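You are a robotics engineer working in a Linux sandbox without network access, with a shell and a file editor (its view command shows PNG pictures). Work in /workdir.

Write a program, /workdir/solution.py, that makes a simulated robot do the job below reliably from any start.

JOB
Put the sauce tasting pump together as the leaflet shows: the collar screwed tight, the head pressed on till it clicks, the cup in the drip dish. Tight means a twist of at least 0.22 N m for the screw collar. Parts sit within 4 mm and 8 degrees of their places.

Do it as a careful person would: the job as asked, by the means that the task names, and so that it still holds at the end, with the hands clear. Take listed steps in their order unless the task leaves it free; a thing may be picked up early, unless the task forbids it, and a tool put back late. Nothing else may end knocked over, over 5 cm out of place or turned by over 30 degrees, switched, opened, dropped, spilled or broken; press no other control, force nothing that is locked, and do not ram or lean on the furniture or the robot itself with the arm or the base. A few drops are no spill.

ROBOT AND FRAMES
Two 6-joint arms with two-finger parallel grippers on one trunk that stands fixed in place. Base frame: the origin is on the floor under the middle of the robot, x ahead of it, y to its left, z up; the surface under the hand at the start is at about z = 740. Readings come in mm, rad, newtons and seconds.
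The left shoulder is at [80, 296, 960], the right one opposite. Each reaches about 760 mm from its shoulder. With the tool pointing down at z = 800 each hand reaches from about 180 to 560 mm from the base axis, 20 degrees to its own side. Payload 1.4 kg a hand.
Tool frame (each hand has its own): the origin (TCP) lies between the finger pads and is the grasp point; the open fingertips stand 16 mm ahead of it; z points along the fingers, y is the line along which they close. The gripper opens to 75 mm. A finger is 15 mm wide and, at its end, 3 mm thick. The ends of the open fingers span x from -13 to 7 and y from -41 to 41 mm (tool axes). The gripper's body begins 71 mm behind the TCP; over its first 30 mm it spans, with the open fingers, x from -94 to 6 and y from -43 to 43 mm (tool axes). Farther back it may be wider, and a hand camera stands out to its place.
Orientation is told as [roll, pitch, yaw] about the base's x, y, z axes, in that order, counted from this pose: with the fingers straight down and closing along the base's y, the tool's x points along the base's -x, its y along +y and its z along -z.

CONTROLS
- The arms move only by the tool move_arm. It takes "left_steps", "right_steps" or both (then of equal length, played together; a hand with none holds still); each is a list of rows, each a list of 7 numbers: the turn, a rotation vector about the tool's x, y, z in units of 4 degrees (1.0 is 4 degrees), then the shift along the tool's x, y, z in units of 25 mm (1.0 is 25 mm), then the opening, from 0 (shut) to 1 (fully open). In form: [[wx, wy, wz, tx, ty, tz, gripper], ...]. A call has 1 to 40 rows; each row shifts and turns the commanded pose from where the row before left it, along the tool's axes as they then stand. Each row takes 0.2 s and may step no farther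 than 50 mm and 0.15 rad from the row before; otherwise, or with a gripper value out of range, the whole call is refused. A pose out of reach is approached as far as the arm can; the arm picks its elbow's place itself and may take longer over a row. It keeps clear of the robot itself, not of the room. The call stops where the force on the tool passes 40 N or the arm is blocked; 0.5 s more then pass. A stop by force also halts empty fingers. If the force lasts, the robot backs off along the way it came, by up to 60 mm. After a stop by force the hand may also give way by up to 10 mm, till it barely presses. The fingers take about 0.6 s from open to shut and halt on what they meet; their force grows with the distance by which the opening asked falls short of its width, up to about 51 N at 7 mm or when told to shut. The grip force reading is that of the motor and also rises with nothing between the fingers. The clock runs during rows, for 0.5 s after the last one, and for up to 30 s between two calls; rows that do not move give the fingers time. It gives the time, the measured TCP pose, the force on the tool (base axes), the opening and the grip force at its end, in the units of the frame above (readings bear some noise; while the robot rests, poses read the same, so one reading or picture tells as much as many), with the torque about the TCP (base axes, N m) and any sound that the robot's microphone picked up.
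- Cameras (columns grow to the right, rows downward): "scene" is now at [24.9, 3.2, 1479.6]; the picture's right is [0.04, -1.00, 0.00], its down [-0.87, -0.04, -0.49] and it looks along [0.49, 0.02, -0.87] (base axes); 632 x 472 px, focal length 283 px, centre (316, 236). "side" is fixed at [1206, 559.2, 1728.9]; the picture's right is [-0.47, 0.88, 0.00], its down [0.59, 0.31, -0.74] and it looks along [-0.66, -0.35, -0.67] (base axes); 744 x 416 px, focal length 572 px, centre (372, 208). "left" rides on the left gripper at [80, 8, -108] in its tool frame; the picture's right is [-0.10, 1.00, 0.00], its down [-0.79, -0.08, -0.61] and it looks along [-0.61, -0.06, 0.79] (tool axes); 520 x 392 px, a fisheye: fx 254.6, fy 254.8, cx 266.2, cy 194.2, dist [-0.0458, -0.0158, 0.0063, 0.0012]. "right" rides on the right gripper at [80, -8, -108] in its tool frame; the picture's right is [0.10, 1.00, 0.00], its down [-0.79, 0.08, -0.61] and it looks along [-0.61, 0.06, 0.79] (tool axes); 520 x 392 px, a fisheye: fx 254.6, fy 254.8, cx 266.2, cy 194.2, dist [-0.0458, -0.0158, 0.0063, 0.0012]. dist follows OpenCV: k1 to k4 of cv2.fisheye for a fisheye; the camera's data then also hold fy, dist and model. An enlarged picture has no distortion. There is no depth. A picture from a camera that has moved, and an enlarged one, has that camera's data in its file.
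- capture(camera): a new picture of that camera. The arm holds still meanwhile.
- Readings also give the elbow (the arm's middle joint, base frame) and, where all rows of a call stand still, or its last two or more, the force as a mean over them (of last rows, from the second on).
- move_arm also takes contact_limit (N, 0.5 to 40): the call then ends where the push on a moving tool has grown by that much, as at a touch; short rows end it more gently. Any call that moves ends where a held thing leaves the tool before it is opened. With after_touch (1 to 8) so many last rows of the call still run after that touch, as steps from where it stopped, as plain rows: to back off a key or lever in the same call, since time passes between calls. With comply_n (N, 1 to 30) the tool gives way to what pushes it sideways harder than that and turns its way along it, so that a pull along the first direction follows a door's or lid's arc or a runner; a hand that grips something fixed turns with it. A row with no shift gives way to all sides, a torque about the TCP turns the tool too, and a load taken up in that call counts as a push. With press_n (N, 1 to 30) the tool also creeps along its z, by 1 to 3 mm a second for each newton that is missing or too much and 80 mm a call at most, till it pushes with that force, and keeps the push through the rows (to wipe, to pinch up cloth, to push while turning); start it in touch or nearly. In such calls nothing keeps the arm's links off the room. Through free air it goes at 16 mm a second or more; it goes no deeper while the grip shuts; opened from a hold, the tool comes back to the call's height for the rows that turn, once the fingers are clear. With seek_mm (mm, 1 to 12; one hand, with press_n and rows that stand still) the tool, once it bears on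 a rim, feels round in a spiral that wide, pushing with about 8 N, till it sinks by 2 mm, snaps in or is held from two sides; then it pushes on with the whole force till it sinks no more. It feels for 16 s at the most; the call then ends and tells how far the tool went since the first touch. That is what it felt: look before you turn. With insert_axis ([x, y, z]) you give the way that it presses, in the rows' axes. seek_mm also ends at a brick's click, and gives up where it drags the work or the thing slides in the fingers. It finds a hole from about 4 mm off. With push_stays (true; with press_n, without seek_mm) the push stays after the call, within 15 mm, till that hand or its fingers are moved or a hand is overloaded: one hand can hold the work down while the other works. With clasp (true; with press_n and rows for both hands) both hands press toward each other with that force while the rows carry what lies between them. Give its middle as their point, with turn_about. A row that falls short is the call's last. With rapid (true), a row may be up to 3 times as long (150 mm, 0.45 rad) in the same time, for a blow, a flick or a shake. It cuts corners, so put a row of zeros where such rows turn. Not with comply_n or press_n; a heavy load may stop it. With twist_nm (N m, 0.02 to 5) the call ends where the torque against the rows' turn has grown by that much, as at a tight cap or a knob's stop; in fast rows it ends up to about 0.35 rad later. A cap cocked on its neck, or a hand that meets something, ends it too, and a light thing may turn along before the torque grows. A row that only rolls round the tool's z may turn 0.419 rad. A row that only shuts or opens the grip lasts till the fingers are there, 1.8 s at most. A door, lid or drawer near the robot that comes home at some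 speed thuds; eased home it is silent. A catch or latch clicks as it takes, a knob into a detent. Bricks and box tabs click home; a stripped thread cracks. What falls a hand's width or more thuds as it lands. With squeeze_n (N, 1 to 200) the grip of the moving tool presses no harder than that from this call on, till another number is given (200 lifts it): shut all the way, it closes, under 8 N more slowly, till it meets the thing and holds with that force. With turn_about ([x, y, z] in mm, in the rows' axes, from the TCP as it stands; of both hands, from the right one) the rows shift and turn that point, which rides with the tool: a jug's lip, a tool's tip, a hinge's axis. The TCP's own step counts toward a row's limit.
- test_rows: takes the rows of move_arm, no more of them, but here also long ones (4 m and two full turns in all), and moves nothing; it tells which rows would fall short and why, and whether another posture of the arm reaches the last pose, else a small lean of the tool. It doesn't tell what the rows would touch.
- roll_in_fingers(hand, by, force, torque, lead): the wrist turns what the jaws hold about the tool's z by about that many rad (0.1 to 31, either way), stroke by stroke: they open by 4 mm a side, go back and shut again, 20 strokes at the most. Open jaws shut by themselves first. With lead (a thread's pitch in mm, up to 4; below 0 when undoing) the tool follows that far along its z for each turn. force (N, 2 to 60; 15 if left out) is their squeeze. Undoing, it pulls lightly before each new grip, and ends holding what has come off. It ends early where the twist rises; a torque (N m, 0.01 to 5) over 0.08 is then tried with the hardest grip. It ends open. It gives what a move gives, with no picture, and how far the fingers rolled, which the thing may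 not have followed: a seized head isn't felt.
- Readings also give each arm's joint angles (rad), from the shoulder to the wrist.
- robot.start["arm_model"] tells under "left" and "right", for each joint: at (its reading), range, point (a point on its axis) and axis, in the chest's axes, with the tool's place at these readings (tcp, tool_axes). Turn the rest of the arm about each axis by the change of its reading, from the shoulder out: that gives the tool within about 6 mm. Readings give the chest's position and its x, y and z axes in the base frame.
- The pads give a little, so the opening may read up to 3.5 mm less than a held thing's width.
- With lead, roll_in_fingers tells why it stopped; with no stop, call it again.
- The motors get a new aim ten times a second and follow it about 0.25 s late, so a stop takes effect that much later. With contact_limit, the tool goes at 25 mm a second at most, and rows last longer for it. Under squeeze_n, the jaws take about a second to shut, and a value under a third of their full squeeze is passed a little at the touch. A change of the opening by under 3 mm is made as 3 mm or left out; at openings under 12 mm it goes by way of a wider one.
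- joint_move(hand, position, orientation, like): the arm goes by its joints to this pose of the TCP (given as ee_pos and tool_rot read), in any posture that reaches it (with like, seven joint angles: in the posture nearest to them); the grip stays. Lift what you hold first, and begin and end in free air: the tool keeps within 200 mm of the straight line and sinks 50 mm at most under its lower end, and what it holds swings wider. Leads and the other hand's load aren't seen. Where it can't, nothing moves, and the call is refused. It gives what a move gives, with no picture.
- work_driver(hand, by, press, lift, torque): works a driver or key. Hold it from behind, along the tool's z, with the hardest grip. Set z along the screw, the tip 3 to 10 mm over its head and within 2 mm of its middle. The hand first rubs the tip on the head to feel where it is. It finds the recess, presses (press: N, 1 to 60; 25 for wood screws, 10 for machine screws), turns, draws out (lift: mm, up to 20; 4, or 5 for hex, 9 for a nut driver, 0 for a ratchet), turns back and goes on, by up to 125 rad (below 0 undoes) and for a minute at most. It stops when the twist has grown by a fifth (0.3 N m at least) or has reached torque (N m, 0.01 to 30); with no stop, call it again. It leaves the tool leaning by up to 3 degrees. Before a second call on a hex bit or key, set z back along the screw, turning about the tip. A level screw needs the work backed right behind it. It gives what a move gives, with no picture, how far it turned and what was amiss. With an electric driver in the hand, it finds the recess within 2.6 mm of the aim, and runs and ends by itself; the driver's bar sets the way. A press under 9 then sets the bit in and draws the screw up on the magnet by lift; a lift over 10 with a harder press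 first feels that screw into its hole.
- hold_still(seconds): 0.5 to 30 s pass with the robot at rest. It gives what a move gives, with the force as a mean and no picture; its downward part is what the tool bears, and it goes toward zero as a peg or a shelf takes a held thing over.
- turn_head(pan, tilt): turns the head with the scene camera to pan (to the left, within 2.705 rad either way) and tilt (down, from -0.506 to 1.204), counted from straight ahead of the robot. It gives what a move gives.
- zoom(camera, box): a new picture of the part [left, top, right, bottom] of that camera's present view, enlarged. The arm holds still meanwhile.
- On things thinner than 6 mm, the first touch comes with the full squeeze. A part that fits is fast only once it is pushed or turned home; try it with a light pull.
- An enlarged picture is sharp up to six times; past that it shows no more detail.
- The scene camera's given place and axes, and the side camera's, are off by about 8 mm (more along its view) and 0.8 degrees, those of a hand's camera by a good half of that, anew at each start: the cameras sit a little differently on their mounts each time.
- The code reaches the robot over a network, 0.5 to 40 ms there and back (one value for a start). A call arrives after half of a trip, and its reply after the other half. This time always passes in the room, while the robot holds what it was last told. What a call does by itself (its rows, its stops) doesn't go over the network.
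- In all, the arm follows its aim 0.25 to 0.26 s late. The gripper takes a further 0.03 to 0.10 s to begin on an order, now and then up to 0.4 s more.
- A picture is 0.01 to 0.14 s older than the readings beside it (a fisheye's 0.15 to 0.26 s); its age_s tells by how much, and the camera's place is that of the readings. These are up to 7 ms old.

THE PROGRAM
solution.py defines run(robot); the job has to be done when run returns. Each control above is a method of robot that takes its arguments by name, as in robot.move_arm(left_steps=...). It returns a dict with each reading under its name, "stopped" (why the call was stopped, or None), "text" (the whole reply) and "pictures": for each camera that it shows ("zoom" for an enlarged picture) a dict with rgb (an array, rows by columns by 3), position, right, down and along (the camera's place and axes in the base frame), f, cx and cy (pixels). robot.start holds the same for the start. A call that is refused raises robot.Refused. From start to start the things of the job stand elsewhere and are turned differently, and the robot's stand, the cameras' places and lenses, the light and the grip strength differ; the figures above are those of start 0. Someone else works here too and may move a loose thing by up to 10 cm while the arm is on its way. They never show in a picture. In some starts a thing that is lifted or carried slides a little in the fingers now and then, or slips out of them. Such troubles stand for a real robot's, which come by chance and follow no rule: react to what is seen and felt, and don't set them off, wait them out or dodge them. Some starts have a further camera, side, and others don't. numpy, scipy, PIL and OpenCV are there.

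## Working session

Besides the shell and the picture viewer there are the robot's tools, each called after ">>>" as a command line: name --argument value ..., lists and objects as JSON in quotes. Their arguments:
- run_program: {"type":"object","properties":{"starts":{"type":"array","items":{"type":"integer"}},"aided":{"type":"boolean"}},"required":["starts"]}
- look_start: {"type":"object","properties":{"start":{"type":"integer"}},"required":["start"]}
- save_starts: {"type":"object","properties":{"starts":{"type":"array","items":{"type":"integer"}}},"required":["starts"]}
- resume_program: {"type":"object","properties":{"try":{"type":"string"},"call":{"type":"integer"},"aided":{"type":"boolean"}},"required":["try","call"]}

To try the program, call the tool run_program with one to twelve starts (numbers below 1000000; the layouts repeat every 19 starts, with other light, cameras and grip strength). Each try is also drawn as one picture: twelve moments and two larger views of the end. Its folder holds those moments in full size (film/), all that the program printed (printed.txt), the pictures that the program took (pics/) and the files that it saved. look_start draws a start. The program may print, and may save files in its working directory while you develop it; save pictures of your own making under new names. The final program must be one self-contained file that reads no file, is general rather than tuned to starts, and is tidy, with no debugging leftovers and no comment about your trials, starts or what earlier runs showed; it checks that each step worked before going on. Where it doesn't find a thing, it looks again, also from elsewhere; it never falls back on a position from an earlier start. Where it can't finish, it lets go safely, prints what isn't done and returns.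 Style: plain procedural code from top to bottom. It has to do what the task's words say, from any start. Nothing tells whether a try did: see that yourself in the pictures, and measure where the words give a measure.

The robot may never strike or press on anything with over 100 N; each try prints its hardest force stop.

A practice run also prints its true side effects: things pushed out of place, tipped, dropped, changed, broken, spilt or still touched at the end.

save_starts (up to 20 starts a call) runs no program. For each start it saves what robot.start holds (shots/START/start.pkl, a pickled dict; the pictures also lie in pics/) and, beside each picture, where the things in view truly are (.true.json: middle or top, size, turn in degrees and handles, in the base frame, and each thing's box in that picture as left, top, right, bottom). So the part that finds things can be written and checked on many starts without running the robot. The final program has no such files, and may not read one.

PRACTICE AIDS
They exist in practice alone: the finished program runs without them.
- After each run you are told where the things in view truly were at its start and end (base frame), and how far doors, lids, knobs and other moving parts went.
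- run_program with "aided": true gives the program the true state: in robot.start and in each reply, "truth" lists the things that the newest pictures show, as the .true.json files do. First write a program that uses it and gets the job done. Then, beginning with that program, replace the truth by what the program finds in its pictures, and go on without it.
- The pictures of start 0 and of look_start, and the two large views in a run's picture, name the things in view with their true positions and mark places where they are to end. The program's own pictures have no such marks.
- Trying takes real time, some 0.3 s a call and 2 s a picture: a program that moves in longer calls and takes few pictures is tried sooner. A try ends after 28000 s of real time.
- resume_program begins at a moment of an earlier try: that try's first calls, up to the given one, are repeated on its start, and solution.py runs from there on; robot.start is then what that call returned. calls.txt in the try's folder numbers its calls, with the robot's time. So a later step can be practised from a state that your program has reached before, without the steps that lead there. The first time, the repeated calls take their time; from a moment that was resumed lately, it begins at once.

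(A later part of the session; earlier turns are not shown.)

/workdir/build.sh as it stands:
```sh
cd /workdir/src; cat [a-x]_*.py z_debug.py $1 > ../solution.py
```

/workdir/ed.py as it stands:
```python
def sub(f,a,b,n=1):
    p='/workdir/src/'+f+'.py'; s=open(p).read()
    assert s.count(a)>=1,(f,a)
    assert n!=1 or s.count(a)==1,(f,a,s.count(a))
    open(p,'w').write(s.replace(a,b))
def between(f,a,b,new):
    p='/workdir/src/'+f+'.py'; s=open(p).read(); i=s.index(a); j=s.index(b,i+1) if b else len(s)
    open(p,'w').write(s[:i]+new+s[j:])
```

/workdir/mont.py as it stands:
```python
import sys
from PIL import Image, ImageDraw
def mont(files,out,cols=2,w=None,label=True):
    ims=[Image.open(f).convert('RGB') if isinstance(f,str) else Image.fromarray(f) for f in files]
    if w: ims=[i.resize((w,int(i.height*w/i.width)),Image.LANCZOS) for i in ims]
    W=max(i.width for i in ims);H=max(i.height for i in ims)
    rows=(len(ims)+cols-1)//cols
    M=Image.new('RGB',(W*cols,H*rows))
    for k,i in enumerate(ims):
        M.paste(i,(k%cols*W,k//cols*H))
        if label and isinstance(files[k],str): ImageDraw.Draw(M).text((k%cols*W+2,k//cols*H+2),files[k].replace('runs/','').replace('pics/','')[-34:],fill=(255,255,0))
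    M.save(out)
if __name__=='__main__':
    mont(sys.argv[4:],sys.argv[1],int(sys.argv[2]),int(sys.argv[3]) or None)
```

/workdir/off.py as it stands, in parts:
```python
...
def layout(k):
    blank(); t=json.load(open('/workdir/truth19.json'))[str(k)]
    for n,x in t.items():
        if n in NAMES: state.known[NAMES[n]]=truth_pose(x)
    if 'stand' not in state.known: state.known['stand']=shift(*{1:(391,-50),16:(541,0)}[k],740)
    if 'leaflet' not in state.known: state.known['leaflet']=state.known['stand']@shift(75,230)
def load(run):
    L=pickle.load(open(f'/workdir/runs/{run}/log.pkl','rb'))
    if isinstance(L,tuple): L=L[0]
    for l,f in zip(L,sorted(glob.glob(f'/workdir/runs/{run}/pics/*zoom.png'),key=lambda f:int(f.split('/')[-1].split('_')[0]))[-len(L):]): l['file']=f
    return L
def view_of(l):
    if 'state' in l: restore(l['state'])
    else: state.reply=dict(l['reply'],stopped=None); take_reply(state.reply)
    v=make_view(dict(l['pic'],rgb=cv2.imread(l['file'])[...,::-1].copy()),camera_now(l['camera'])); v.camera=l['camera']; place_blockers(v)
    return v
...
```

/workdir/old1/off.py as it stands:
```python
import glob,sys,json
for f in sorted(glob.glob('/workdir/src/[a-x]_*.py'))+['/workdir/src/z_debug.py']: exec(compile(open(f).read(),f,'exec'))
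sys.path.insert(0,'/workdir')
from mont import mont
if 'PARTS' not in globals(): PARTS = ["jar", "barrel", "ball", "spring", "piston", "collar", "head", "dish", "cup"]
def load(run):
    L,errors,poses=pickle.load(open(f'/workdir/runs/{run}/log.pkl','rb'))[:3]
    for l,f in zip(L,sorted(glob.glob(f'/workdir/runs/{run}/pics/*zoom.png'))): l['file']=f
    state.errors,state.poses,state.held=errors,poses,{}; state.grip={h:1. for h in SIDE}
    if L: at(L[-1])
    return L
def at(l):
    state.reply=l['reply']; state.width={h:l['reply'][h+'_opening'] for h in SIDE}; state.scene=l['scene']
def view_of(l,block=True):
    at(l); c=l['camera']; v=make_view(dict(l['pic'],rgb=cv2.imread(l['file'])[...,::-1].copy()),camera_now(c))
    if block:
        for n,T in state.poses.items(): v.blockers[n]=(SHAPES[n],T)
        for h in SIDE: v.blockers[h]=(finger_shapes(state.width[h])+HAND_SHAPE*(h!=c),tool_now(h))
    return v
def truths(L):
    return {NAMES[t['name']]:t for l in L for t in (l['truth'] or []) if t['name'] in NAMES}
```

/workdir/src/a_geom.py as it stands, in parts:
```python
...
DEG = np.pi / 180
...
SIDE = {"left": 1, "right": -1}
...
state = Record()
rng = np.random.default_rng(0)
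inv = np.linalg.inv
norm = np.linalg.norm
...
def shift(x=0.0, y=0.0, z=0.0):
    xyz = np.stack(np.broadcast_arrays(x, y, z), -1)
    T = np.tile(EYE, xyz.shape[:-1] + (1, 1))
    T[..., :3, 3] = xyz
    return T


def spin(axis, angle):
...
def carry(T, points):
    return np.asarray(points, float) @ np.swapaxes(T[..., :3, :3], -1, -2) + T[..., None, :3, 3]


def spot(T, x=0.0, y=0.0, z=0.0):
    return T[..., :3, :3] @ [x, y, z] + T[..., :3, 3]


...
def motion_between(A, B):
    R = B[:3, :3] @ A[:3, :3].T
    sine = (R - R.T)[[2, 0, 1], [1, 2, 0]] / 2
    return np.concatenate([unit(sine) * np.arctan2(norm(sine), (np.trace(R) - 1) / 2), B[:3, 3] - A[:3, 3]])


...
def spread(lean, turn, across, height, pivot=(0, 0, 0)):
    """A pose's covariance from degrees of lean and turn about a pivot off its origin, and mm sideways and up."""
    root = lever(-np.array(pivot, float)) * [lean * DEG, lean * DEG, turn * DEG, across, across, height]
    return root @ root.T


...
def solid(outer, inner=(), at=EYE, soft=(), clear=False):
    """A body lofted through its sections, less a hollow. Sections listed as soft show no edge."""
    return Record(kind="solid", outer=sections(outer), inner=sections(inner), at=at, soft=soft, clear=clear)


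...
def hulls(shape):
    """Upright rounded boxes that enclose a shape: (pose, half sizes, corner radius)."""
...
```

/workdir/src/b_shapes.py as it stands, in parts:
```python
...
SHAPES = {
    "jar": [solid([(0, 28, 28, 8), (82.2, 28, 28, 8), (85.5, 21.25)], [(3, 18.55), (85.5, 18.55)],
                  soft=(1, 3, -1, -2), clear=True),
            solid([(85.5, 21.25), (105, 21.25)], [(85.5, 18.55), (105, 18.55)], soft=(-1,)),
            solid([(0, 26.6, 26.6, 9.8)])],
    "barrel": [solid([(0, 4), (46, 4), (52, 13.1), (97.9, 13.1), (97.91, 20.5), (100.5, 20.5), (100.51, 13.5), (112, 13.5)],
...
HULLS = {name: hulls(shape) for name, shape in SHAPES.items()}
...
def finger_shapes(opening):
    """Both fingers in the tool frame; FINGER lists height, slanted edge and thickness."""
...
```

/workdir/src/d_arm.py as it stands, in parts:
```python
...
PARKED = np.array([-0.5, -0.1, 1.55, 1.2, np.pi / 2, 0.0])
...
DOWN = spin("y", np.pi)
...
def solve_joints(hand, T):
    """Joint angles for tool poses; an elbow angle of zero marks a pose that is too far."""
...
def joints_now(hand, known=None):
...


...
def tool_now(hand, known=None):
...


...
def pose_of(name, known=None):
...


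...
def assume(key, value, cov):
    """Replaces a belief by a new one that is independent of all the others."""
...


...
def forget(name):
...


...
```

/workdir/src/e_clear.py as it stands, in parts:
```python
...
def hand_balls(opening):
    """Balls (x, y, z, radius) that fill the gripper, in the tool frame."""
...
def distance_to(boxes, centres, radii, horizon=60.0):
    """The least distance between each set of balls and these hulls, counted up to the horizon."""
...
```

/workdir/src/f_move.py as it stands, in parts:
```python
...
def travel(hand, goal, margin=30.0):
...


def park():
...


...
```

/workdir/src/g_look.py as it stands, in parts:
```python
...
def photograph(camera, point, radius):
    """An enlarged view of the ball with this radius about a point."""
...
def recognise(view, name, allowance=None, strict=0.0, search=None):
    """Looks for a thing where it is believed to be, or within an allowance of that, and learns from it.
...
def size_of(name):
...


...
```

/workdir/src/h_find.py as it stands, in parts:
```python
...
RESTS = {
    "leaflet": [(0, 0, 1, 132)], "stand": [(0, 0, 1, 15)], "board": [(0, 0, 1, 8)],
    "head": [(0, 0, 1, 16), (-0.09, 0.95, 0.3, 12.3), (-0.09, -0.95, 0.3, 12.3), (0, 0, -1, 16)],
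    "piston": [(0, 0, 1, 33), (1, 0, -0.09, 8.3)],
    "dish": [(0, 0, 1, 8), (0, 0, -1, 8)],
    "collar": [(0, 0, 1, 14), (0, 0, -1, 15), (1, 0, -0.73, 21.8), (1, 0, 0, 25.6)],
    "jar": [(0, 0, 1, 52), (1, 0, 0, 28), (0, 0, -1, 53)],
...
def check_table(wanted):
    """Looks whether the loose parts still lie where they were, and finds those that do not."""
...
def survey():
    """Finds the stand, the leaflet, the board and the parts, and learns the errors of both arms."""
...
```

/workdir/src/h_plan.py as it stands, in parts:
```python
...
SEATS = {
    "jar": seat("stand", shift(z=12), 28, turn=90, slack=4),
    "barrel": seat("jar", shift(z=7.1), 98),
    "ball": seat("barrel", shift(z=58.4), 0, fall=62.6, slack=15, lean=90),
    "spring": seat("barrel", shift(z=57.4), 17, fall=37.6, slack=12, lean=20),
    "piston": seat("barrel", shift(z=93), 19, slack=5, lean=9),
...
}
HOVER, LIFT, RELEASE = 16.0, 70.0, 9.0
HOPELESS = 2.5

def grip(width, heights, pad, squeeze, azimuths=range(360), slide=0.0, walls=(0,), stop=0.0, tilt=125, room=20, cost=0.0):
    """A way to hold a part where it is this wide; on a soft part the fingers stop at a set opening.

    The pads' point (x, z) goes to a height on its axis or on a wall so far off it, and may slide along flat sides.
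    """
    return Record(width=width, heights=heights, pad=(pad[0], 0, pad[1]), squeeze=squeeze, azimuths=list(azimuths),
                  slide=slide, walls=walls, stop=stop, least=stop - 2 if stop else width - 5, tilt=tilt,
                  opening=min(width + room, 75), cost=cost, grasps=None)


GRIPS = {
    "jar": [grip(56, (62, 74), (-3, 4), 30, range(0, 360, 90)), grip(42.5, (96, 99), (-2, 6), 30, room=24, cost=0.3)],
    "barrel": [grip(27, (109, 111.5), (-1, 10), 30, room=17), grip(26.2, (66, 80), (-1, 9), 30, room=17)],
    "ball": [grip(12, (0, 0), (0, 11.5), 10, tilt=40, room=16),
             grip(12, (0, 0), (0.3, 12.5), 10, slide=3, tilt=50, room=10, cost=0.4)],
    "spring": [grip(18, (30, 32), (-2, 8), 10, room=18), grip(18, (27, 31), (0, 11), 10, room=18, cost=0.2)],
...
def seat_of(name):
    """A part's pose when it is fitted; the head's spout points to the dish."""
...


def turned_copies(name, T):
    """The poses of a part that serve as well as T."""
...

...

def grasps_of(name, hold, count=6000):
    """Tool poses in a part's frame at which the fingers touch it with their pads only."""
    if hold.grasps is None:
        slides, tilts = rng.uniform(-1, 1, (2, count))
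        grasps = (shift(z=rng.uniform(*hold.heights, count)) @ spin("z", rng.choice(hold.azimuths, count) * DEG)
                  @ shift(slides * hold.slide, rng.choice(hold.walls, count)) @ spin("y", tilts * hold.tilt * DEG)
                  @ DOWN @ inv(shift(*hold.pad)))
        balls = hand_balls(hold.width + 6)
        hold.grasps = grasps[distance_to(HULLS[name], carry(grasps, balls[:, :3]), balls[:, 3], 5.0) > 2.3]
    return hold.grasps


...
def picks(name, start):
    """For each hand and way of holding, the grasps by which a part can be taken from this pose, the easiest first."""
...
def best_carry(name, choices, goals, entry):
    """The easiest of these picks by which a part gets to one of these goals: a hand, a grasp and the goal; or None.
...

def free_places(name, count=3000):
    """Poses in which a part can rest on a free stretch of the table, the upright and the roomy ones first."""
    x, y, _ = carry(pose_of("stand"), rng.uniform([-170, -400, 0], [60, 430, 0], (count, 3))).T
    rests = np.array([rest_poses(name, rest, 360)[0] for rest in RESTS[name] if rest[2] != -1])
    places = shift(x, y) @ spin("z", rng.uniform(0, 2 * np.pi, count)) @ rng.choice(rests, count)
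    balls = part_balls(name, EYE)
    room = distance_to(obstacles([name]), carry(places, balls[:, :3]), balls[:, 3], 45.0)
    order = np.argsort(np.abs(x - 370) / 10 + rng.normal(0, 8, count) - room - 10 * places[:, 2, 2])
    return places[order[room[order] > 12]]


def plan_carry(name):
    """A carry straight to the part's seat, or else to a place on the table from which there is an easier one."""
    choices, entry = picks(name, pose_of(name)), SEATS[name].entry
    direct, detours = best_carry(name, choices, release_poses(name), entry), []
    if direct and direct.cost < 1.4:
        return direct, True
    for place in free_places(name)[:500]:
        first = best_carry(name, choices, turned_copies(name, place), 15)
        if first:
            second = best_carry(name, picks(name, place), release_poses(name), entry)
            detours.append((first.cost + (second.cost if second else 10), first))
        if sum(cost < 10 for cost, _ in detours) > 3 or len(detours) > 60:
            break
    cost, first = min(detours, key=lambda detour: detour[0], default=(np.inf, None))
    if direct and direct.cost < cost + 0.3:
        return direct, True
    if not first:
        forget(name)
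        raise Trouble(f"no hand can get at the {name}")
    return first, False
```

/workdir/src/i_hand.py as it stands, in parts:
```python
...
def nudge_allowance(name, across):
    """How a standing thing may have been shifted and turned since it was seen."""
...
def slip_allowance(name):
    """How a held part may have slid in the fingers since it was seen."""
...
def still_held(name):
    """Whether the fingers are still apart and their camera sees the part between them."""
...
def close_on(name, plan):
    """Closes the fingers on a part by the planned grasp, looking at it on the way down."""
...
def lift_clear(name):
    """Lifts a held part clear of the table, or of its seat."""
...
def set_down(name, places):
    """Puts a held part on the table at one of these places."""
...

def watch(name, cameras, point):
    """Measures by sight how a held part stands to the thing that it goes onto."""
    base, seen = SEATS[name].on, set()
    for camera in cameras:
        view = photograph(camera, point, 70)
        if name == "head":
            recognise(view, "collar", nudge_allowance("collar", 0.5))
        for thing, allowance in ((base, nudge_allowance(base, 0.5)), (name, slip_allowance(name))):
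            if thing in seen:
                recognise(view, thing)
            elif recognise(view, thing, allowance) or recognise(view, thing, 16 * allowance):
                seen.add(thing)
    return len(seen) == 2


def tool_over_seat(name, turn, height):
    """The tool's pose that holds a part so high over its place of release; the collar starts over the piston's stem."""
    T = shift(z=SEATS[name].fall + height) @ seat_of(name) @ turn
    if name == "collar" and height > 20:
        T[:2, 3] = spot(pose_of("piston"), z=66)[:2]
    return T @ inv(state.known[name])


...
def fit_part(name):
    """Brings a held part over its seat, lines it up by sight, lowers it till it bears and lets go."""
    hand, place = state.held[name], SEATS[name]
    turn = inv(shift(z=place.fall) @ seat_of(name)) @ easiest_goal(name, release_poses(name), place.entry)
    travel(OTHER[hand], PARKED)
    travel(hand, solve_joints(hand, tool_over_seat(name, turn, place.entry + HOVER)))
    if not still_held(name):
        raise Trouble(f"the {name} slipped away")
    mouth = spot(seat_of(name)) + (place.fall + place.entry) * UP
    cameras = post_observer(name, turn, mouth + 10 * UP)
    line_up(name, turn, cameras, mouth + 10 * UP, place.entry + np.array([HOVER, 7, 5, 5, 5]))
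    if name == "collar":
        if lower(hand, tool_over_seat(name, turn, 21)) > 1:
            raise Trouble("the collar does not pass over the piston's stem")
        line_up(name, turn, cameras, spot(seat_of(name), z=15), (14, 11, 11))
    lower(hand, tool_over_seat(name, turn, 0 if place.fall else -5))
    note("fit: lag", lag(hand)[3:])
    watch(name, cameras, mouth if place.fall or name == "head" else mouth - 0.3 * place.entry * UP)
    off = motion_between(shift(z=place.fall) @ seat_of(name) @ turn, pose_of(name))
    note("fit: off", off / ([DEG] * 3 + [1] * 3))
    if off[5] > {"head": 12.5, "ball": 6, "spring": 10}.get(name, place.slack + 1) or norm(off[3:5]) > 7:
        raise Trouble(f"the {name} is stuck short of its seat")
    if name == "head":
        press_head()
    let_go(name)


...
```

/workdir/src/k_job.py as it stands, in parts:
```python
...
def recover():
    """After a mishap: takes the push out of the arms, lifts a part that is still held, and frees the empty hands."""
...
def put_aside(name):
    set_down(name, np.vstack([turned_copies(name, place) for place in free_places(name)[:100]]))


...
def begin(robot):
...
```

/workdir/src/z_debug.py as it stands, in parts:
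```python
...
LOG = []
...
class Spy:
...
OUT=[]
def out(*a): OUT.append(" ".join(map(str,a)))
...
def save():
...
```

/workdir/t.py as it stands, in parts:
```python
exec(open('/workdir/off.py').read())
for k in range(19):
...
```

```bash
cd /workdir; python - <<'E'
from ed import *
between('i_hand','def watch(name','def tool_over_seat','''def watch(name, cameras, point):
    """Measures by sight how a held part stands to the things that it goes onto."""
    seen, marks = set(), LANDMARKS.get(name, [SEATS[name].on])
    for camera in cameras:
        view = photograph(camera, point, 70)
        for thing in (*marks, name):
            allowance = slip_allowance(name) if thing == name else nudge_allowance(thing, 0.5)
            if thing in seen:
                recognise(view, thing)
            elif recognise(view, thing, allowance):
                seen.add(thing)
            elif thing in (marks[0], name) and recognise(view, thing, 16 * allowance, strict=0.05):
                seen.add(thing)
    return name in seen and len(seen) > 1


''')
sub('h_plan','''HOVER, LIFT, RELEASE''','''# What the cameras go by while a part is set down, if not just by the thing that it goes onto; the plainest first.
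LANDMARKS = {"barrel": ("stand", "jar"), "collar": ("piston", "barrel", "jar"), "head": ("collar", "piston"),
             "cup": ("stand", "dish")}
HOVER, LIFT, RELEASE''')
sub('i_hand','''    hand, place = state.held[name], SEATS[name]
    turn =''','''    hand, place = state.held[name], SEATS[name]
    if name == "collar":
        assume("piston", seat_of("piston"), spread(2, 2, 1, 1.5))
    turn =''')
sub('h_plan','''def free_places(name, count=3000):
    """Poses in which a part can rest on a free stretch of the table, the upright and the roomy ones first."""''','''def free_places(name, rests, count=3000):
    """Poses in which a part rests in these ways on a free stretch of the table, the upright and the roomy ones first."""''')
sub('h_plan','''for rest in RESTS[name] if rest[2] != -1])''','''for rest in rests if rest[2] != -1])''')
sub('h_plan','free_places(name)[:500]','free_places(name, RESTS[name])[:500]')
sub('k_job','free_places(name)[:100]','free_places(name, RESTS[name][:1])[:300]')
sub('h_find',''', (1, 0, -0.73, 21.8), (1, 0, 0, 25.6)]''',''', (1, 0, -0.73, 21.8)]''')
sub('h_plan','tilt=125','tilt=180')
sub('h_plan','count=6000','count=8000')
sub('h_plan','''    if not first:
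        forget(name)''','''    if not first:
        state.mistaken.append((name, state.rest.get(name)))
        forget(name)''')
E
cat > /tmp/w.py <<'E'
exec(open('/workdir/off.py').read())
VERBOSE=True
for run,ks in (('033_start62',[158,159,160,161]),('033_start64',[184,185,190,191]),('033_start60',[169,170,171,172])):
    L=load(run); print(run)
    for k in ks:
        v=view_of(L[k]); OUT.clear(); assume("piston", seat_of("piston"), spread(2, 2, 1, 1.5))
        for n in ("piston","barrel","jar","collar"): recognise(v,n,nudge_allowance(n,.5) if n!='collar' else slip_allowance(n))
        print(k,' |'.join(' '.join(o.split()[1:6])+' '+o[o.rindex('['):] for o in OUT), np.round(spot(pose_of('piston'),z=66)-spot(seat_of('collar')),1))
E
python /tmp/w.py
```

```text
033_start62
158 r piston q0.67 sh0.57 s0 [0.1 0.7 0.7] |r barrel q0.69 sh0.76 s0 [-0.1 -0.5  0.5] |r jar q0.46 sh0.70 s0 [ 0.2 -0.1 -0.1] |r collar q0.55 sh0.98 s0 [-0.1  0.1 -0.2] [-0.4  2.6 62.5]
159 l piston q0.74 sh0.61 s1 [ 1.9 -0.8  0.8] |l barrel q0.54 sh0.60 s0 [ 0.4 -0.1  0.2] |l jar q0.51 sh0.53 s0 [-0.3  0.3 -0.1] |l collar q0.48 sh0.54 s1 [ 0.8 -0.1 -1.8] [ 0.8  1.1 62.7]
160 r piston q0.59 sh0.38 s0 [ 1.   0.2 -0. ] |r barrel q0.72 sh0.67 s1 [ 0.6 -0.9  0.1] |r jar q0.47 sh0.71 s0 [ 0.2 -0.1 -0.3] |r collar q0.55 sh0.97 s0 [-0.1  0.  -0.1] [-0.1  2.8 62.3]
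161 l piston q0.74 sh0.52 s1 [ 0.9 -1.1  0.9] |l barrel q0.55 sh0.60 s0 [ 0.2 -0.3  0.4] |l jar q0.48 sh0.52 s0 [-0.4  0.5  0.1] |l collar q0.55 sh0.52 s1 [ 0.3  0.3 -0.6] [ 0.5  0.5 62.8]
033_start64
184 r piston q0.60 sh0.71 s1 [1.9 1.8 1.5] |r barrel q0.65 sh0.68 s1 [ 0.5 -0.   1.1] |r jar q0.38 sh0.66 s0 [-0.1 -0.1 -0.3] |r collar q0.62 sh1.00 s0 [ 0.1  0.2 -0. ] [ 2.2  2.8 62.2]
185 l piston q0.69 sh0.62 s3 [-2.6 -2.8  1.8] |l barrel q0.57 sh0.60 s1 [-1.7 -0.7  0.6] |l jar q0.36 sh0.62 s0 [-0.5  0.2 -0.3] |l collar q0.58 sh0.64 s1 [-1.5  0.6 -2.1] [ 1.3  0.1 62.7]
190 r piston q0.61 sh0.60 s1 [1.5 1.8 1.7] |r barrel q0.68 sh0.65 s0 [ 0.2 -0.1  0.9] |r jar q0.36 sh0.64 s0 [-0.  -0.4 -0.2] |r collar q0.61 sh1.00 s0 [ 0.2  0.3 -0.2] [ 2.4  2.6 62.4]
191 l piston q0.71 sh0.60 s2 [-0.5 -2.1  2.1] |l barrel q0.57 sh0.62 s1 [-0.6 -0.9  1. ] |l jar q0.36 sh0.55 s0 [ 0.1 -0.1 -0.2] |l collar q0.60 sh0.65 s0 [-0.6  0.2 -1.3] [ 1.8  0.  62.9]
033_start60
169 r piston q0.00 sh0.00 s0 [0. 0. 0.] |r barrel q0.00 sh0.00 s0 [0. 0. 0.] |r jar q0.36 sh0.21 s0 [-0.5  0.3 -0.1] |r collar q0.90 sh0.94 s0 [-0.1 -0.   0.2] [ 1.3  0.4 63.2]
170 l piston q0.71 sh0.68 s0 [-0.8  0.1 -0.1] |l barrel q0.64 sh0.60 s0 [-0.6  0.4 -0.5] |l jar q0.61 sh0.40 s0 [-0.1 -0.1 -0. ] |l collar q0.71 sh0.61 s1 [-0.6  0.6 -1.9] [ 1.   0.7 63.6]
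171 r piston q0.00 sh0.00 s0 [0. 0. 0.] |r barrel q0.00 sh0.00 s0 [0. 0. 0.] |r jar q0.35 sh0.19 s0 [ 0.1 -0.3 -0.1] |r collar q0.90 sh0.94 s0 [-0.1  0.   0.7] [ 1.4  0.5 63.2]
172 l piston q0.73 sh0.53 s0 [-0.4 -0.3  0.6] |l barrel q0.64 sh0.65 s0 [-0.5  0.3 -0.1] |l jar q0.43 sh0.37 s24 [ 6.2  0.7 -0.4] |l collar q0.73 sh0.60 s2 [-2.3  0.7 -2.1] [ 3.1  0.7 64.1]
```

```bash
cd /workdir; cat > src/y_cup.py <<'E'
real_set=set_fingers
MODE=[None]
def set_fingers(hand, opening, squeeze=200):
    if squeeze!=6.01: return real_set(hand,opening,squeeze)
    W=[]
    for o,s in MODE[0]:
        real_set(hand,o,s); W.append(f"{state.width[hand]}/{state.reply[hand+'_grip_force']}")
    out("W",*W); MODE.append(" ".join(W))
def run(robot):
    robot=Spy(robot); begin(robot); survey(); name="cup"
    GRIPS["cup"]=[grip(44,(32,35),(-2,7),6.01,stop=33)]
    modes={"A4":[(49,200),(0,4)],"A6":[(49,200),(0,6)],"S":[(49,200),(44,7),(40.5,7),(37.2,7)],"A5":[(0,5)]}
    for k in range(8):
        label=list(modes)[k%4]; MODE[:]=[modes[label]]; want=(20,56)[(k//4+k)%2]; n0=len(OUT)
        globals()["drawbacks"]=lambda name,hand,start,grasps: np.abs(np.degrees(np.arccos(-(start@grasps)[:,2,2]))-want)/20
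        try:
            check_table(name); start=pose_of(name)
            plan=best_carry(name,picks(name,start),turned_copies(name,start),15)
            if not plan: print(label,"no plan"); continue
            close_on(name,plan); hand=plan.hand; g=lambda:f"{state.width[hand]}/{state.reply[hand+'_grip_force']}"
            lift_clear(name); w=[g()]; ok=still_held(name); h0=state.known[name]; q=joints_now(hand)
            up=solve_joints(hand,shift(-20,60*SIDE[hand],130)@tool_now(hand))
            for _ in range(2): travel(hand,PARKED); travel(hand,q)
            w.append(g()); ok2=still_held(name); m=motion_between(h0,state.known[name])
            print(label,hand,round(np.degrees(np.arccos(-(start@plan.grasp)[2,2]))),MODE[1:],*w,ok,ok2,"slip",round(norm(m[:3])/DEG,1),round(norm(m[3:]),1))
            set_down(name,turned_copies(name,start))
        except Trouble as t: print(label,want,MODE[1:],"TROUBLE",str(t)[:90]); recover()
        for o in OUT[n0:]:
            if "!!" in o: print(o[:40],o[-18:])
        for n in list(state.held): put_aside(n)
        save()
        if any("crack" in o for o in OUT): break
    park(); save()
E
sh build.sh y_cup.py
```

```text
(no output)
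```

>>> run_program --starts '[63,64,65,66]' --aided true

```text
start 63: the program ran to its end; ended at 716 s after 542 calls; force stops 0; side effects: none; picture: runs/034_start63/film.png
truly, at the start (base frame, mm): square pump jar middle [512.0, -207.0, 792.0], turned -15.0 degrees; pump barrel middle [291.0, 120.0, 761.0], turned -95.0 degrees; valve ball middle [237.0, 65.0, 746.0], turned -50.0 degrees; pump spring middle [486.0, 113.0, 758.0], turned 91.0 degrees; pump piston middle [464.0, 58.0, 773.0], turned -92.0 degrees; drip dish middle [438.0, -391.0, 748.0], turned -38.0 degrees; tasting cup middle [408.0, -230.0, 758.0], turned 15.0 degrees; screw collar middle [305.0, -270.0, 754.0], turned 129.0 degrees; pump head middle [362.0, 299.0, 762.0], turned -139.0 degrees; drying board middle [370.0, 195.0, 767.0], turned -90.0 degrees; pump stand middle [408.0, -50.0, 760.0], turned -90.0 degrees; pump leaflet middle [613.0, 171.0, 873.0], turned -91.0 degrees
truly, at the end (base frame, mm): square pump jar middle [512.0, -207.0, 792.0], turned -15.0 degrees; pump barrel middle [291.0, 120.0, 761.0], turned -95.0 degrees; valve ball middle [237.0, 65.0, 746.0], turned -50.0 degrees; pump spring middle [486.0, 113.0, 758.0], turned 91.0 degrees; pump piston middle [464.0, 58.0, 773.0], turned -92.0 degrees; drip dish middle [438.0, -391.0, 748.0], turned -38.0 degrees; tasting cup middle [485.0, -129.0, 763.0], turned 122.0 degrees; screw collar middle [305.0, -270.0, 754.0], turned 129.0 degrees; pump head middle [362.0, 299.0, 762.0], turned -139.0 degrees; drying board middle [370.0, 195.0, 767.0], turned -90.0 degrees; pump leaflet middle [613.0, 171.0, 873.0], turned -91.0 degrees
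A4 right 20 ['49.0/0.2 36.7/5.4'] 36.9/6.0 36.7/5.0 True True slip 5.2 3.4
A6 left 56 ['48.6/0.0 34.6/0.1'] 34.6/8.0 34.4/5.8 True True slip 9.2 10.6
S right 20 ['48.8/0.0 44.8/0.2 40.3/10.8 36.5/5.3'] 36.5/5.8 36.5/5.2 True True slip 0.3 1.0
A5 right 54 ['36.4/5.4'] 36.5/6.3 36.5/6.0 True True slip 0.2 0.7
A4 56 ['49.3/0.1 38.0/4.9'] TROUBLE the left arm was stopped: stopped in row 23 (left hand): the held thing left the tool; the
   !! 378 move_arm stopped in row 23 (le ne ['heard: thud']
A6 20 [] TROUBLE the cup is not where it was
S 56 [] TROUBLE the cup is nowhere to be seen
A5 20 [] TROUBLE the cup is not where it was

start 64: the program ran to its end; ended at 342 s after 278 calls; force stops 0; side effects: pump cup broken; picture: runs/034_start64/film.png
truly, at the start (base frame, mm): square pump jar middle [295.0, -86.0, 792.0], turned 113.0 degrees; pump barrel middle [432.0, 223.0, 761.0], turned 104.0 degrees; valve ball middle [240.0, 76.0, 746.0], turned -46.0 degrees; pump spring middle [258.0, 134.0, 758.0], turned -17.0 degrees; pump piston middle [404.0, 317.0, 781.0], turned -92.0 degrees; drip dish middle [387.0, -211.0, 748.0], turned 68.0 degrees; tasting cup middle [554.0, -213.0, 758.0], turned 137.0 degrees; screw collar middle [560.0, -62.0, 754.0], turned 166.0 degrees; pump head middle [318.0, 493.0, 756.0], turned -143.0 degrees; drying board middle [389.0, 269.0, 767.0], turned -82.0 degrees; pump stand middle [408.0, 50.0, 760.0], turned -90.0 degrees; pump leaflet middle [614.0, 290.0, 873.0], turned -90.0 degrees
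truly, at the end (base frame, mm): square pump jar middle [295.0, -86.0, 792.0], turned 113.0 degrees; pump barrel middle [432.0, 223.0, 761.0], turned 104.0 degrees; valve ball middle [240.0, 76.0, 746.0], turned -46.0 degrees; pump spring middle [258.0, 134.0, 758.0], turned -17.0 degrees; pump piston middle [404.0, 317.0, 781.0], turned -92.0 degrees; drip dish middle [387.0, -211.0, 748.0], turned 68.0 degrees; tasting cup middle [520.0, -233.0, 757.0], turned -140.0 degrees; screw collar middle [560.0, -62.0, 754.0], turned 166.0 degrees; pump head middle [318.0, 493.0, 756.0], turned -143.0 degrees; drying board middle [389.0, 269.0, 767.0], turned -82.0 degrees; pump leaflet middle [614.0, 290.0, 873.0], turned -90.0 degrees
A4 right 20 ['48.7/0.1 38.6/3.5'] 38.7/3.4 38.7/3.5 True True slip 0.4 0.2
A6 right 56 ['48.6/0.0 37.0/6.6'] 36.9/6.0 36.9/6.0 True True slip 0.4 0.1
S 20 ['49.0/0.1 44.9/0.0 39.0/3.8 39.0/3.8'] TROUBLE the right arm was stopped: stopped in row 14 (right hand): the held thing left the tool; t
   !! 261 move_arm stopped in row 3 (rig he measured one []
   !! 270 move_arm stopped in row 14 (ri ard: crack, thud']

start 65: the program ran to its end; ended at 665 s after 556 calls; force stops 0; side effects: none; picture: runs/034_start65/film.png
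truly, at the start (base frame, mm): square pump jar middle [520.0, -301.0, 792.0], turned -129.0 degrees; pump barrel middle [296.0, 14.0, 758.0], turned -85.0 degrees; valve ball middle [229.0, 246.0, 746.0], turned 129.0 degrees; pump spring middle [260.0, -89.0, 758.0], turned 133.0 degrees; pump piston middle [427.0, 73.0, 773.0], turned -165.0 degrees; drip dish middle [310.0, -412.0, 748.0], turned 26.0 degrees; tasting cup middle [366.0, -209.0, 758.0], turned -90.0 degrees; screw collar middle [567.0, -185.0, 754.0], turned 118.0 degrees; pump head middle [416.0, 169.0, 764.0], turned -119.0 degrees; pump stand middle [408.0, -50.0, 760.0], turned -90.0 degrees; drying board middle [384.0, 243.0, 767.0], turned -104.0 degrees; pump leaflet middle [609.0, 180.0, 873.0], turned -91.0 degrees
truly, at the end (base frame, mm): square pump jar middle [520.0, -301.0, 792.0], turned -129.0 degrees; pump barrel middle [296.0, 14.0, 758.0], turned -85.0 degrees; valve ball middle [229.0, 246.0, 746.0], turned 129.0 degrees; pump spring middle [260.0, -89.0, 758.0], turned 133.0 degrees; pump piston middle [427.0, 73.0, 773.0], turned -165.0 degrees; drip dish middle [310.0, -412.0, 748.0], turned 26.0 degrees; tasting cup middle [610.0, -56.0, 756.0], turned 160.0 degrees; screw collar middle [567.0, -185.0, 754.0], turned 118.0 degrees; pump head middle [416.0, 169.0, 764.0], turned -119.0 degrees; drying board middle [384.0, 243.0, 767.0], turned -104.0 degrees
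A4 right 20 ['49.0/0.1 39.0/5.2'] 39.0/4.8 39.0/3.7 True True slip 0.9 0.3
A6 left 54 ['49.0/0.0 38.0/6.7'] 38.0/6.4 37.2/4.3 True True slip 4.3 3.0
S right 20 ['48.8/0.1 43.0/0.8 40.8/0.0 37.0/2.3'] 37.0/2.9 37.0/2.6 True True slip 1.2 0.6
   !! 248 move_arm stopped in row 3 (rig he measured one []
A5 left 54 ['39.2/4.1'] 39.2/4.6 39.2/4.8 True True slip 0.3 0.3
A4 right 55 ['49.0/0.1 37.0/3.0'] 37.0/2.8 37.0/2.7 True True slip 0.2 0.3
A6 20 [] TROUBLE the cup is not where it was
S left 55 ['49.2/0.2 45.2/0.0 40.8/2.3 37.5/0.2'] 37.5/0.1 37.5/0.1 True False slip 0.0 0.0
S 56 ['49.2/0.2 45.2/0.0 40.8/2.3 37.5/0.2'] TROUBLE the cup slipped away
   !! 521 move_arm stopped in row 3 (lef he measured one []
A5 no plan

start 66: the program ran to its end; ended at 662 s after 563 calls; force stops 0; side effects: pump cup broken; picture: runs/034_start66/film.png
truly, at the start (base frame, mm): square pump jar middle [577.0, -102.0, 792.0], turned 33.0 degrees; pump barrel middle [507.0, 315.0, 756.0], turned -29.0 degrees; valve ball middle [349.0, 190.0, 746.0], turned -65.0 degrees; pump spring middle [379.0, 315.0, 766.0], turned 107.0 degrees; pump piston middle [434.0, 499.0, 773.0], turned 74.0 degrees; drip dish middle [376.0, -71.0, 748.0], turned -110.0 degrees; tasting cup middle [466.0, -104.0, 758.0], turned 2.0 degrees; screw collar middle [301.0, 106.0, 754.0], turned -106.0 degrees; pump head middle [473.0, 228.0, 762.0], turned 96.0 degrees; drying board middle [407.0, 325.0, 767.0], turned -81.0 degrees; pump stand middle [458.0, 100.0, 760.0], turned -90.0 degrees; pump leaflet middle [660.0, 367.0, 873.0], turned -90.0 degrees
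truly, at the end (base frame, mm): square pump jar middle [577.0, -102.0, 792.0], turned 33.0 degrees; pump barrel middle [507.0, 315.0, 756.0], turned -29.0 degrees; valve ball middle [349.0, 190.0, 746.0], turned -65.0 degrees; pump spring middle [379.0, 315.0, 766.0], turned 107.0 degrees; pump piston middle [434.0, 499.0, 773.0], turned 74.0 degrees; drip dish middle [376.0, -71.0, 748.0], turned -110.0 degrees; tasting cup middle [473.0, -102.0, 758.0], turned -27.0 degrees; screw collar middle [301.0, 106.0, 754.0], turned -106.0 degrees; pump head middle [473.0, 228.0, 762.0], turned 96.0 degrees; drying board middle [407.0, 325.0, 767.0], turned -81.0 degrees; pump leaflet middle [660.0, 367.0, 873.0], turned -90.0 degrees
A4 right 20 ['48.7/0.0 37.2/5.8'] 37.2/5.6 37.2/6.1 True True slip 1.4 0.1
A6 right 54 ['49.1/0.1 37.2/5.7'] 37.2/6.5 37.0/4.9 True True slip 6.1 2.4
S right 20 ['48.9/0.1 44.9/0.2 38.9/3.2 37.8/4.1'] 37.8/3.9 37.8/3.4 True True slip 4.3 2.7
   !! 252 move_arm stopped in row 2 (rig he measured one []
A5 right 53 ['39.9/3.5'] 39.9/3.5 39.9/3.7 True True slip 0.6 0.4
A4 right 55 ['48.7/0.1 39.1/5.3'] 39.1/4.7 39.1/5.3 True True slip 0.3 0.2
A6 right 20 ['48.9/0.1 37.8/6.0'] 37.8/6.6 34.4/9.0 True True slip 3.3 2.0
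S right 54 ['49.4/0.1 45.4/0.0 40.3/1.8 37.4/1.0'] 37.4/0.2 37.4/0.6 True True slip 1.3 0.3
   !! 528 move_arm stopped in row 3 (rig he measured one []
   !! 530 move_arm stopped in row 3 (rig e ['heard: crack']
```

```bash
cd /workdir; cat > src/y_cup.py <<'E'
def run(robot):
    robot=Spy(robot); begin(robot); survey(); name="cup"
    solid_hull=HULLS["cup"]
    HULLS["cup"]=[(spin("z",a*DEG)@shift(18.1,0,18)@spin("y",9.2*DEG),np.array([.7,3.4,18.2]),.1) for a in range(0,360,20)]+hulls([solid([(0,15.6),(1,15.6)])])
    wall=grip(5,(31,33),(-3,9),10,room=14); wall.least=-1; wall.width=6
    n=8000; s=rng.choice([-1,1],n)
    G=shift(z=rng.uniform(31,34,n))@spin("z",rng.uniform(0,6.28,n))@shift(0,s*19)@spin("x",-s*9.2*DEG)@spin("y",rng.uniform(-1.1,1.1,n))@DOWN@inv(shift(-3,0,9))
    b=hand_balls(16); wall.grasps=G[distance_to(HULLS[name],carry(G,b[:,:3]),b[:,3],5.)>1]; print("wall grasps",len(wall.grasps))
    low=grip(46,(21,23),(-2,9),3.5,room=16,stop=0); grasps_of(name,low); low.width=40; low.least=30
    top=grip(44,(32,35),(-2,7),3); top.least=30
    modes=[("wall",wall),("top3",top),("low3.5",low)]
    order=[1,2,1,2,0,0,0,0] if int(robot.start["left_ee_pos"][0])%2 else [0,0,1,2,1,2,0,0]
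    for k,m in enumerate(order):
        label,g=modes[m]; GRIPS["cup"]=[g]; want=(20,52)[(k//2+k)%2] if m!=2 else 52; n0=len(OUT)
        globals()["drawbacks"]=lambda name,hand,start,grasps: np.abs(np.degrees(np.arccos(-(start@grasps)[:,2,2]))-want)/20
        globals()["shape_of"]=(lambda name:finger_shapes(state.width[name]) if name in SIDE else SHAPES[name]) if m==0 else real_shape
        try:
            check_table(name); start=pose_of(name)
            plan=best_carry(name,picks(name,start),turned_copies(name,start),15)
            if not plan: print(label,"no plan"); continue
            close_on(name,plan); hand=plan.hand; g=lambda:f"{state.width[hand]}/{state.reply[hand+'_grip_force']}"
            w=[g()]; lift_clear(name); w.append(g()); ok=still_held(name); h0=state.known[name]; q=joints_now(hand)
            for _ in range(2): travel(hand,PARKED); travel(hand,q)
            w.append(g()); ok2=still_held(name); m=motion_between(h0,state.known[name])
            print(label,hand,round(np.degrees(np.arccos(-(start@plan.grasp)[2,2]))),*w,ok,ok2,"slip",round(norm(m[:3])/DEG,1),round(norm(m[3:]),1),"pic",len(LOG)-1)
            set_down(name,turned_copies(name,start))
        except Trouble as t: print(label,want,"TROUBLE",str(t)[:90]); recover()
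        for o in OUT[n0:]:
            if "!!" in o: print(o[:40],o[-18:])
        for n in list(state.held):
            with suppress(Trouble): put_aside(n)
        save()
        if any("crack" in o for o in OUT): break
    park(); save()
real_shape=shape_of
E
sh build.sh y_cup.py; python - <<'E'
exec(open('/workdir/off.py').read())
layout(8); name='cup'
HULLS["cup"]=[(spin("z",a*DEG)@shift(18.1,0,18)@spin("y",9.2*DEG),np.array([.7,3.4,18.2]),.1) for a in range(0,360,20)]+hulls([solid([(0,15.6),(1,15.6)])])
wall=grip(5,(31,33),(-3,9),10,room=14); wall.least=-1; wall.width=6
n=8000; s=rng.choice([-1,1],n)
G=shift(z=rng.uniform(31,34,n))@spin("z",rng.uniform(0,6.28,n))@shift(0,s*19)@spin("x",-s*9.2*DEG)@spin("y",rng.uniform(-1.1,1.1,n))@DOWN@inv(shift(-3,0,9))
b=hand_balls(16); wall.grasps=G[distance_to(HULLS[name],carry(G,b[:,:3]),b[:,3],5.)>1]; print(len(wall.grasps), np.degrees(np.arccos(-wall.grasps[:,2,2])).max(), size_of('cup'))
low=grip(46,(21,23),(-2,9),3.5,room=16,stop=0); print(len(grasps_of(name,low))); low.width=40
for g in wall,low:
  GRIPS['cup']=[g]; p=best_carry(name,picks(name,pose_of(name)),turned_copies(name,pose_of(name)),15); print(p.cost,p.hand)
E
```

```text
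4714 55.625671092882364 30.97743976790077
8000
0.9722948217011131 right
0.06995018961964115 right
```

>>> run_program --starts '[63,64,65,66]' --aided true

```text
start 63: the program ran to its end; ended at 371 s after 349 calls; force stops 0; side effects: none; picture: runs/035_start63/film.png
truly, at the start (base frame, mm): square pump jar middle [512.0, -207.0, 792.0], turned -15.0 degrees; pump barrel middle [291.0, 120.0, 761.0], turned -95.0 degrees; valve ball middle [237.0, 65.0, 746.0], turned -50.0 degrees; pump spring middle [486.0, 113.0, 758.0], turned 91.0 degrees; pump piston middle [464.0, 58.0, 773.0], turned -92.0 degrees; drip dish middle [438.0, -391.0, 748.0], turned -38.0 degrees; tasting cup middle [408.0, -230.0, 758.0], turned 15.0 degrees; screw collar middle [305.0, -270.0, 754.0], turned 129.0 degrees; pump head middle [362.0, 299.0, 762.0], turned -139.0 degrees; drying board middle [370.0, 195.0, 767.0], turned -90.0 degrees; pump stand middle [408.0, -50.0, 760.0], turned -90.0 degrees; pump leaflet middle [613.0, 171.0, 873.0], turned -91.0 degrees
truly, at the end (base frame, mm): square pump jar middle [516.0, -288.0, 792.0], turned -15.0 degrees; pump barrel middle [291.0, 120.0, 761.0], turned -95.0 degrees; valve ball middle [237.0, 65.0, 746.0], turned -50.0 degrees; pump spring middle [486.0, 113.0, 758.0], turned 91.0 degrees; pump piston middle [464.0, 58.0, 773.0], turned -92.0 degrees; drip dish middle [438.0, -391.0, 748.0], turned -38.0 degrees; tasting cup middle [384.0, 366.0, 759.0], turned 148.0 degrees; screw collar middle [305.0, -270.0, 754.0], turned 129.0 degrees; pump head middle [362.0, 299.0, 762.0], turned -139.0 degrees; drying board middle [370.0, 195.0, 767.0], turned -90.0 degrees
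wall grasps 4757
wall right 20 6.1/6.2 6.1/6.4 5.2/12.3 True True slip 2.3 2.3 pic 45
wall 52 TROUBLE the left arm was stopped: stopped in row 7 (left hand): the held thing left the tool; the 
   !! 168 move_arm stopped in row 7 (lef ne ['heard: thud']
top3 left 42 38.9/4.0 38.9/4.1 38.9/4.6 True True slip 0.3 0.1 pic 76
low3.5 52 TROUBLE the cup is not where it was
top3 20 TROUBLE the cup is not where it was
low3.5 52 TROUBLE the cup is not where it was
wall no plan
wall no plan

start 64: the program ran to its end; ended at 723 s after 614 calls; force stops 0; side effects: none; picture: runs/035_start64/film.png
truly, at the start (base frame, mm): square pump jar middle [295.0, -86.0, 792.0], turned 113.0 degrees; pump barrel middle [432.0, 223.0, 761.0], turned 104.0 degrees; valve ball middle [240.0, 76.0, 746.0], turned -46.0 degrees; pump spring middle [258.0, 134.0, 758.0], turned -17.0 degrees; pump piston middle [404.0, 317.0, 781.0], turned -92.0 degrees; drip dish middle [387.0, -211.0, 748.0], turned 68.0 degrees; tasting cup middle [554.0, -213.0, 758.0], turned 137.0 degrees; screw collar middle [560.0, -62.0, 754.0], turned 166.0 degrees; pump head middle [318.0, 493.0, 756.0], turned -143.0 degrees; drying board middle [389.0, 269.0, 767.0], turned -82.0 degrees; pump stand middle [408.0, 50.0, 760.0], turned -90.0 degrees; pump leaflet middle [614.0, 290.0, 873.0], turned -90.0 degrees
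truly, at the end (base frame, mm): square pump jar middle [295.0, -86.0, 792.0], turned 113.0 degrees; pump barrel middle [432.0, 223.0, 761.0], turned 104.0 degrees; valve ball middle [240.0, 76.0, 746.0], turned -46.0 degrees; pump spring middle [258.0, 134.0, 758.0], turned -17.0 degrees; pump piston middle [404.0, 317.0, 781.0], turned -92.0 degrees; drip dish middle [387.0, -211.0, 748.0], turned 68.0 degrees; tasting cup middle [578.0, -220.0, 758.0], turned -10.0 degrees; screw collar middle [560.0, -62.0, 754.0], turned 166.0 degrees; pump head middle [318.0, 493.0, 756.0], turned -143.0 degrees; drying board middle [389.0, 269.0, 767.0], turned -82.0 degrees; pump leaflet middle [614.0, 290.0, 873.0], turned -90.0 degrees
wall grasps 4745
wall right 20 5.8/7.6 5.8/7.6 5.0/12.6 True True slip 2.2 4.4 pic 45
wall right 52 7.2/16.8 6.9/12.7 5.2/8.8 True True slip 14.7 7.2 pic 56
top3 right 52 39.0/2.8 39.0/2.7 36.0/6.5 True True slip 1.8 1.8 pic 67
low3.5 right 51 36.3/1.8 35.3/7.4 35.3/7.1 True True slip 2.8 0.9 pic 78
top3 right 20 36.9/5.9 36.7/5.1 36.9/5.7 True True slip 1.7 1.4 pic 89
low3.5 right 51 37.3/5.0 37.3/4.9 37.3/4.9 True True slip 0.7 0.3 pic 100
wall right 49 6.6/9.6 6.5/9.3 5.2/11.9 True True slip 10.1 7.6 pic 111
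wall right 20 6.3/8.3 6.3/8.2 6.0/6.7 True True slip 3.0 2.6 pic 122

start 65: the program ran to its end; ended at 697 s after 544 calls; force stops 0; side effects: none; picture: runs/035_start65/film.png
truly, at the start (base frame, mm): square pump jar middle [520.0, -301.0, 792.0], turned -129.0 degrees; pump barrel middle [296.0, 14.0, 758.0], turned -85.0 degrees; valve ball middle [229.0, 246.0, 746.0], turned 129.0 degrees; pump spring middle [260.0, -89.0, 758.0], turned 133.0 degrees; pump piston middle [427.0, 73.0, 773.0], turned -165.0 degrees; drip dish middle [310.0, -412.0, 748.0], turned 26.0 degrees; tasting cup middle [366.0, -209.0, 758.0], turned -90.0 degrees; screw collar middle [567.0, -185.0, 754.0], turned 118.0 degrees; pump head middle [416.0, 169.0, 764.0], turned -119.0 degrees; pump stand middle [408.0, -50.0, 760.0], turned -90.0 degrees; drying board middle [384.0, 243.0, 767.0], turned -104.0 degrees; pump leaflet middle [609.0, 180.0, 873.0], turned -91.0 degrees
truly, at the end (base frame, mm): square pump jar middle [520.0, -301.0, 792.0], turned -129.0 degrees; pump barrel middle [296.0, 14.0, 758.0], turned -85.0 degrees; valve ball middle [229.0, 246.0, 746.0], turned 129.0 degrees; pump spring middle [260.0, -89.0, 758.0], turned 133.0 degrees; pump piston middle [427.0, 73.0, 773.0], turned -165.0 degrees; drip dish middle [310.0, -412.0, 748.0], turned 26.0 degrees; tasting cup middle [287.0, -175.0, 758.0], turned -174.0 degrees; screw collar middle [567.0, -185.0, 754.0], turned 118.0 degrees; pump head middle [416.0, 169.0, 764.0], turned -119.0 degrees; drying board middle [384.0, 243.0, 767.0], turned -104.0 degrees
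wall grasps 4739
wall 20 TROUBLE the cup is not where it was
wall left 51 7.0/12.5 5.5/13.8 4.0/5.5 True True slip 19.1 12.7 pic 60
wall 52 TROUBLE the cup lies badly in the fingers
top3 right 54 38.2/3.5 38.5/3.3 38.2/3.1 True True slip 4.6 2.3 pic 72
low3.5 right 51 37.2/4.0 37.2/4.5 37.2/3.8 True True slip 0.5 0.8 pic 83
top3 right 20 39.0/3.2 39.0/3.4 39.0/3.5 True True slip 0.7 0.8 pic 94
low3.5 right 45 36.2/3.4 36.2/3.2 36.2/2.9 True True slip 1.6 1.6 pic 105
wall left 45 5.8/14.1 5.8/13.9 5.8/13.7 True True slip 0.6 0.5 pic 116
wall right 19 5.0/13.8 5.2/14.2 5.2/14.0 True True slip 0.7 0.3 pic 127

start 66: the program ran to its end; ended at 417 s after 320 calls; force stops 0; side effects: pump cup broken; picture: runs/035_start66/film.png
truly, at the start (base frame, mm): square pump jar middle [577.0, -102.0, 792.0], turned 33.0 degrees; pump barrel middle [507.0, 315.0, 756.0], turned -29.0 degrees; valve ball middle [349.0, 190.0, 746.0], turned -65.0 degrees; pump spring middle [379.0, 315.0, 766.0], turned 107.0 degrees; pump piston middle [434.0, 499.0, 773.0], turned 74.0 degrees; drip dish middle [376.0, -71.0, 748.0], turned -110.0 degrees; tasting cup middle [466.0, -104.0, 758.0], turned 2.0 degrees; screw collar middle [301.0, 106.0, 754.0], turned -106.0 degrees; pump head middle [473.0, 228.0, 762.0], turned 96.0 degrees; drying board middle [407.0, 325.0, 767.0], turned -81.0 degrees; pump stand middle [458.0, 100.0, 760.0], turned -90.0 degrees; pump leaflet middle [660.0, 367.0, 873.0], turned -90.0 degrees
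truly, at the end (base frame, mm): square pump jar middle [577.0, -102.0, 792.0], turned 33.0 degrees; pump barrel middle [507.0, 315.0, 756.0], turned -29.0 degrees; valve ball middle [349.0, 190.0, 746.0], turned -65.0 degrees; pump spring middle [379.0, 315.0, 766.0], turned 107.0 degrees; pump piston middle [434.0, 499.0, 773.0], turned 74.0 degrees; drip dish middle [376.0, -71.0, 748.0], turned -110.0 degrees; tasting cup middle [468.0, -105.0, 758.0], turned -173.0 degrees; screw collar middle [301.0, 106.0, 754.0], turned -106.0 degrees; pump head middle [473.0, 228.0, 762.0], turned 96.0 degrees; drying board middle [407.0, 325.0, 767.0], turned -81.0 degrees; pump leaflet middle [660.0, 367.0, 873.0], turned -90.0 degrees
wall grasps 4760
top3 right 20 38.9/3.6 38.9/3.7 35.7/7.9 True True slip 0.7 2.8 pic 45
low3.5 right 52 39.7/3.8 39.7/4.5 39.7/4.0 True True slip 1.2 1.5 pic 56
top3 left 52 38.6/3.3 38.6/3.3 38.6/3.1 True True slip 1.0 3.6 pic 67
low3.5 right 51 38.9/8.2 38.2/5.2 31.3/8.1 True True slip 4.5 2.2 pic 78
   !! 301 move_arm None ['heard: crack'] e ['heard: crack']
```

```bash
cd /workdir; cat > src/y_cup.py <<'E'
real_set=set_fingers
MODE=[None]
def set_fingers(hand, opening, squeeze=200):
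    if squeeze!=6.01: return real_set(hand,opening,squeeze)
    W=[]
    for o,s in MODE[0]:
        real_set(hand,o,s); W.append(f"{state.width[hand]}/{state.reply[hand+'_grip_force']}")
    out("W",*W); MODE.append(" ".join(W))
def run(robot):
    robot=Spy(robot); begin(robot); survey(); name="cup"
    GRIPS["cup"]=[grip(44,(32,35),(-2,7),6.01,stop=33)]
    modes={"P39":[(48,200),(43.5,200),(39,200)],"P40.5":[(48,200),(44.3,200),(40.5,200)],"P38":[(47,200),(38,200)]}
    for k in range(9):
        label=list(modes)[k%3]; MODE[:]=[modes[label]]; want=(20,54)[k%2]; n0=len(OUT)
        globals()["drawbacks"]=lambda name,hand,start,grasps: np.abs(np.degrees(np.arccos(-(start@grasps)[:,2,2]))-want)/20
        try:
            check_table(name); start=pose_of(name)
            plan=best_carry(name,picks(name,start),turned_copies(name,start),15)
            if not plan: print(label,"no plan"); continue
            close_on(name,plan); hand=plan.hand; g=lambda:f"{state.width[hand]}/{state.reply[hand+'_grip_force']}"
            lift_clear(name); w=[g()]; ok=still_held(name); h0=state.known[name]; q=joints_now(hand)
            for _ in range(2): travel(hand,PARKED); travel(hand,q)
            w.append(g()); ok2=still_held(name); m=motion_between(h0,state.known[name])
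            print(label,hand,round(np.degrees(np.arccos(-(start@plan.grasp)[2,2]))),MODE[1:],*w,ok,ok2,"slip",round(norm(m[:3])/DEG,1),round(norm(m[3:]),1))
            set_down(name,turned_copies(name,start))
        except Trouble as t: print(label,want,MODE[1:],"TROUBLE",str(t)[:90]); recover()
        for o in OUT[n0:]:
            if "!!" in o: print(o[:40],o[-18:])
        for n in list(state.held):
            with suppress(Trouble): put_aside(n)
        save()
        if any("crack" in o for o in OUT): break
    park(); save()
E
sh build.sh y_cup.py
```

```text
(no output)
```

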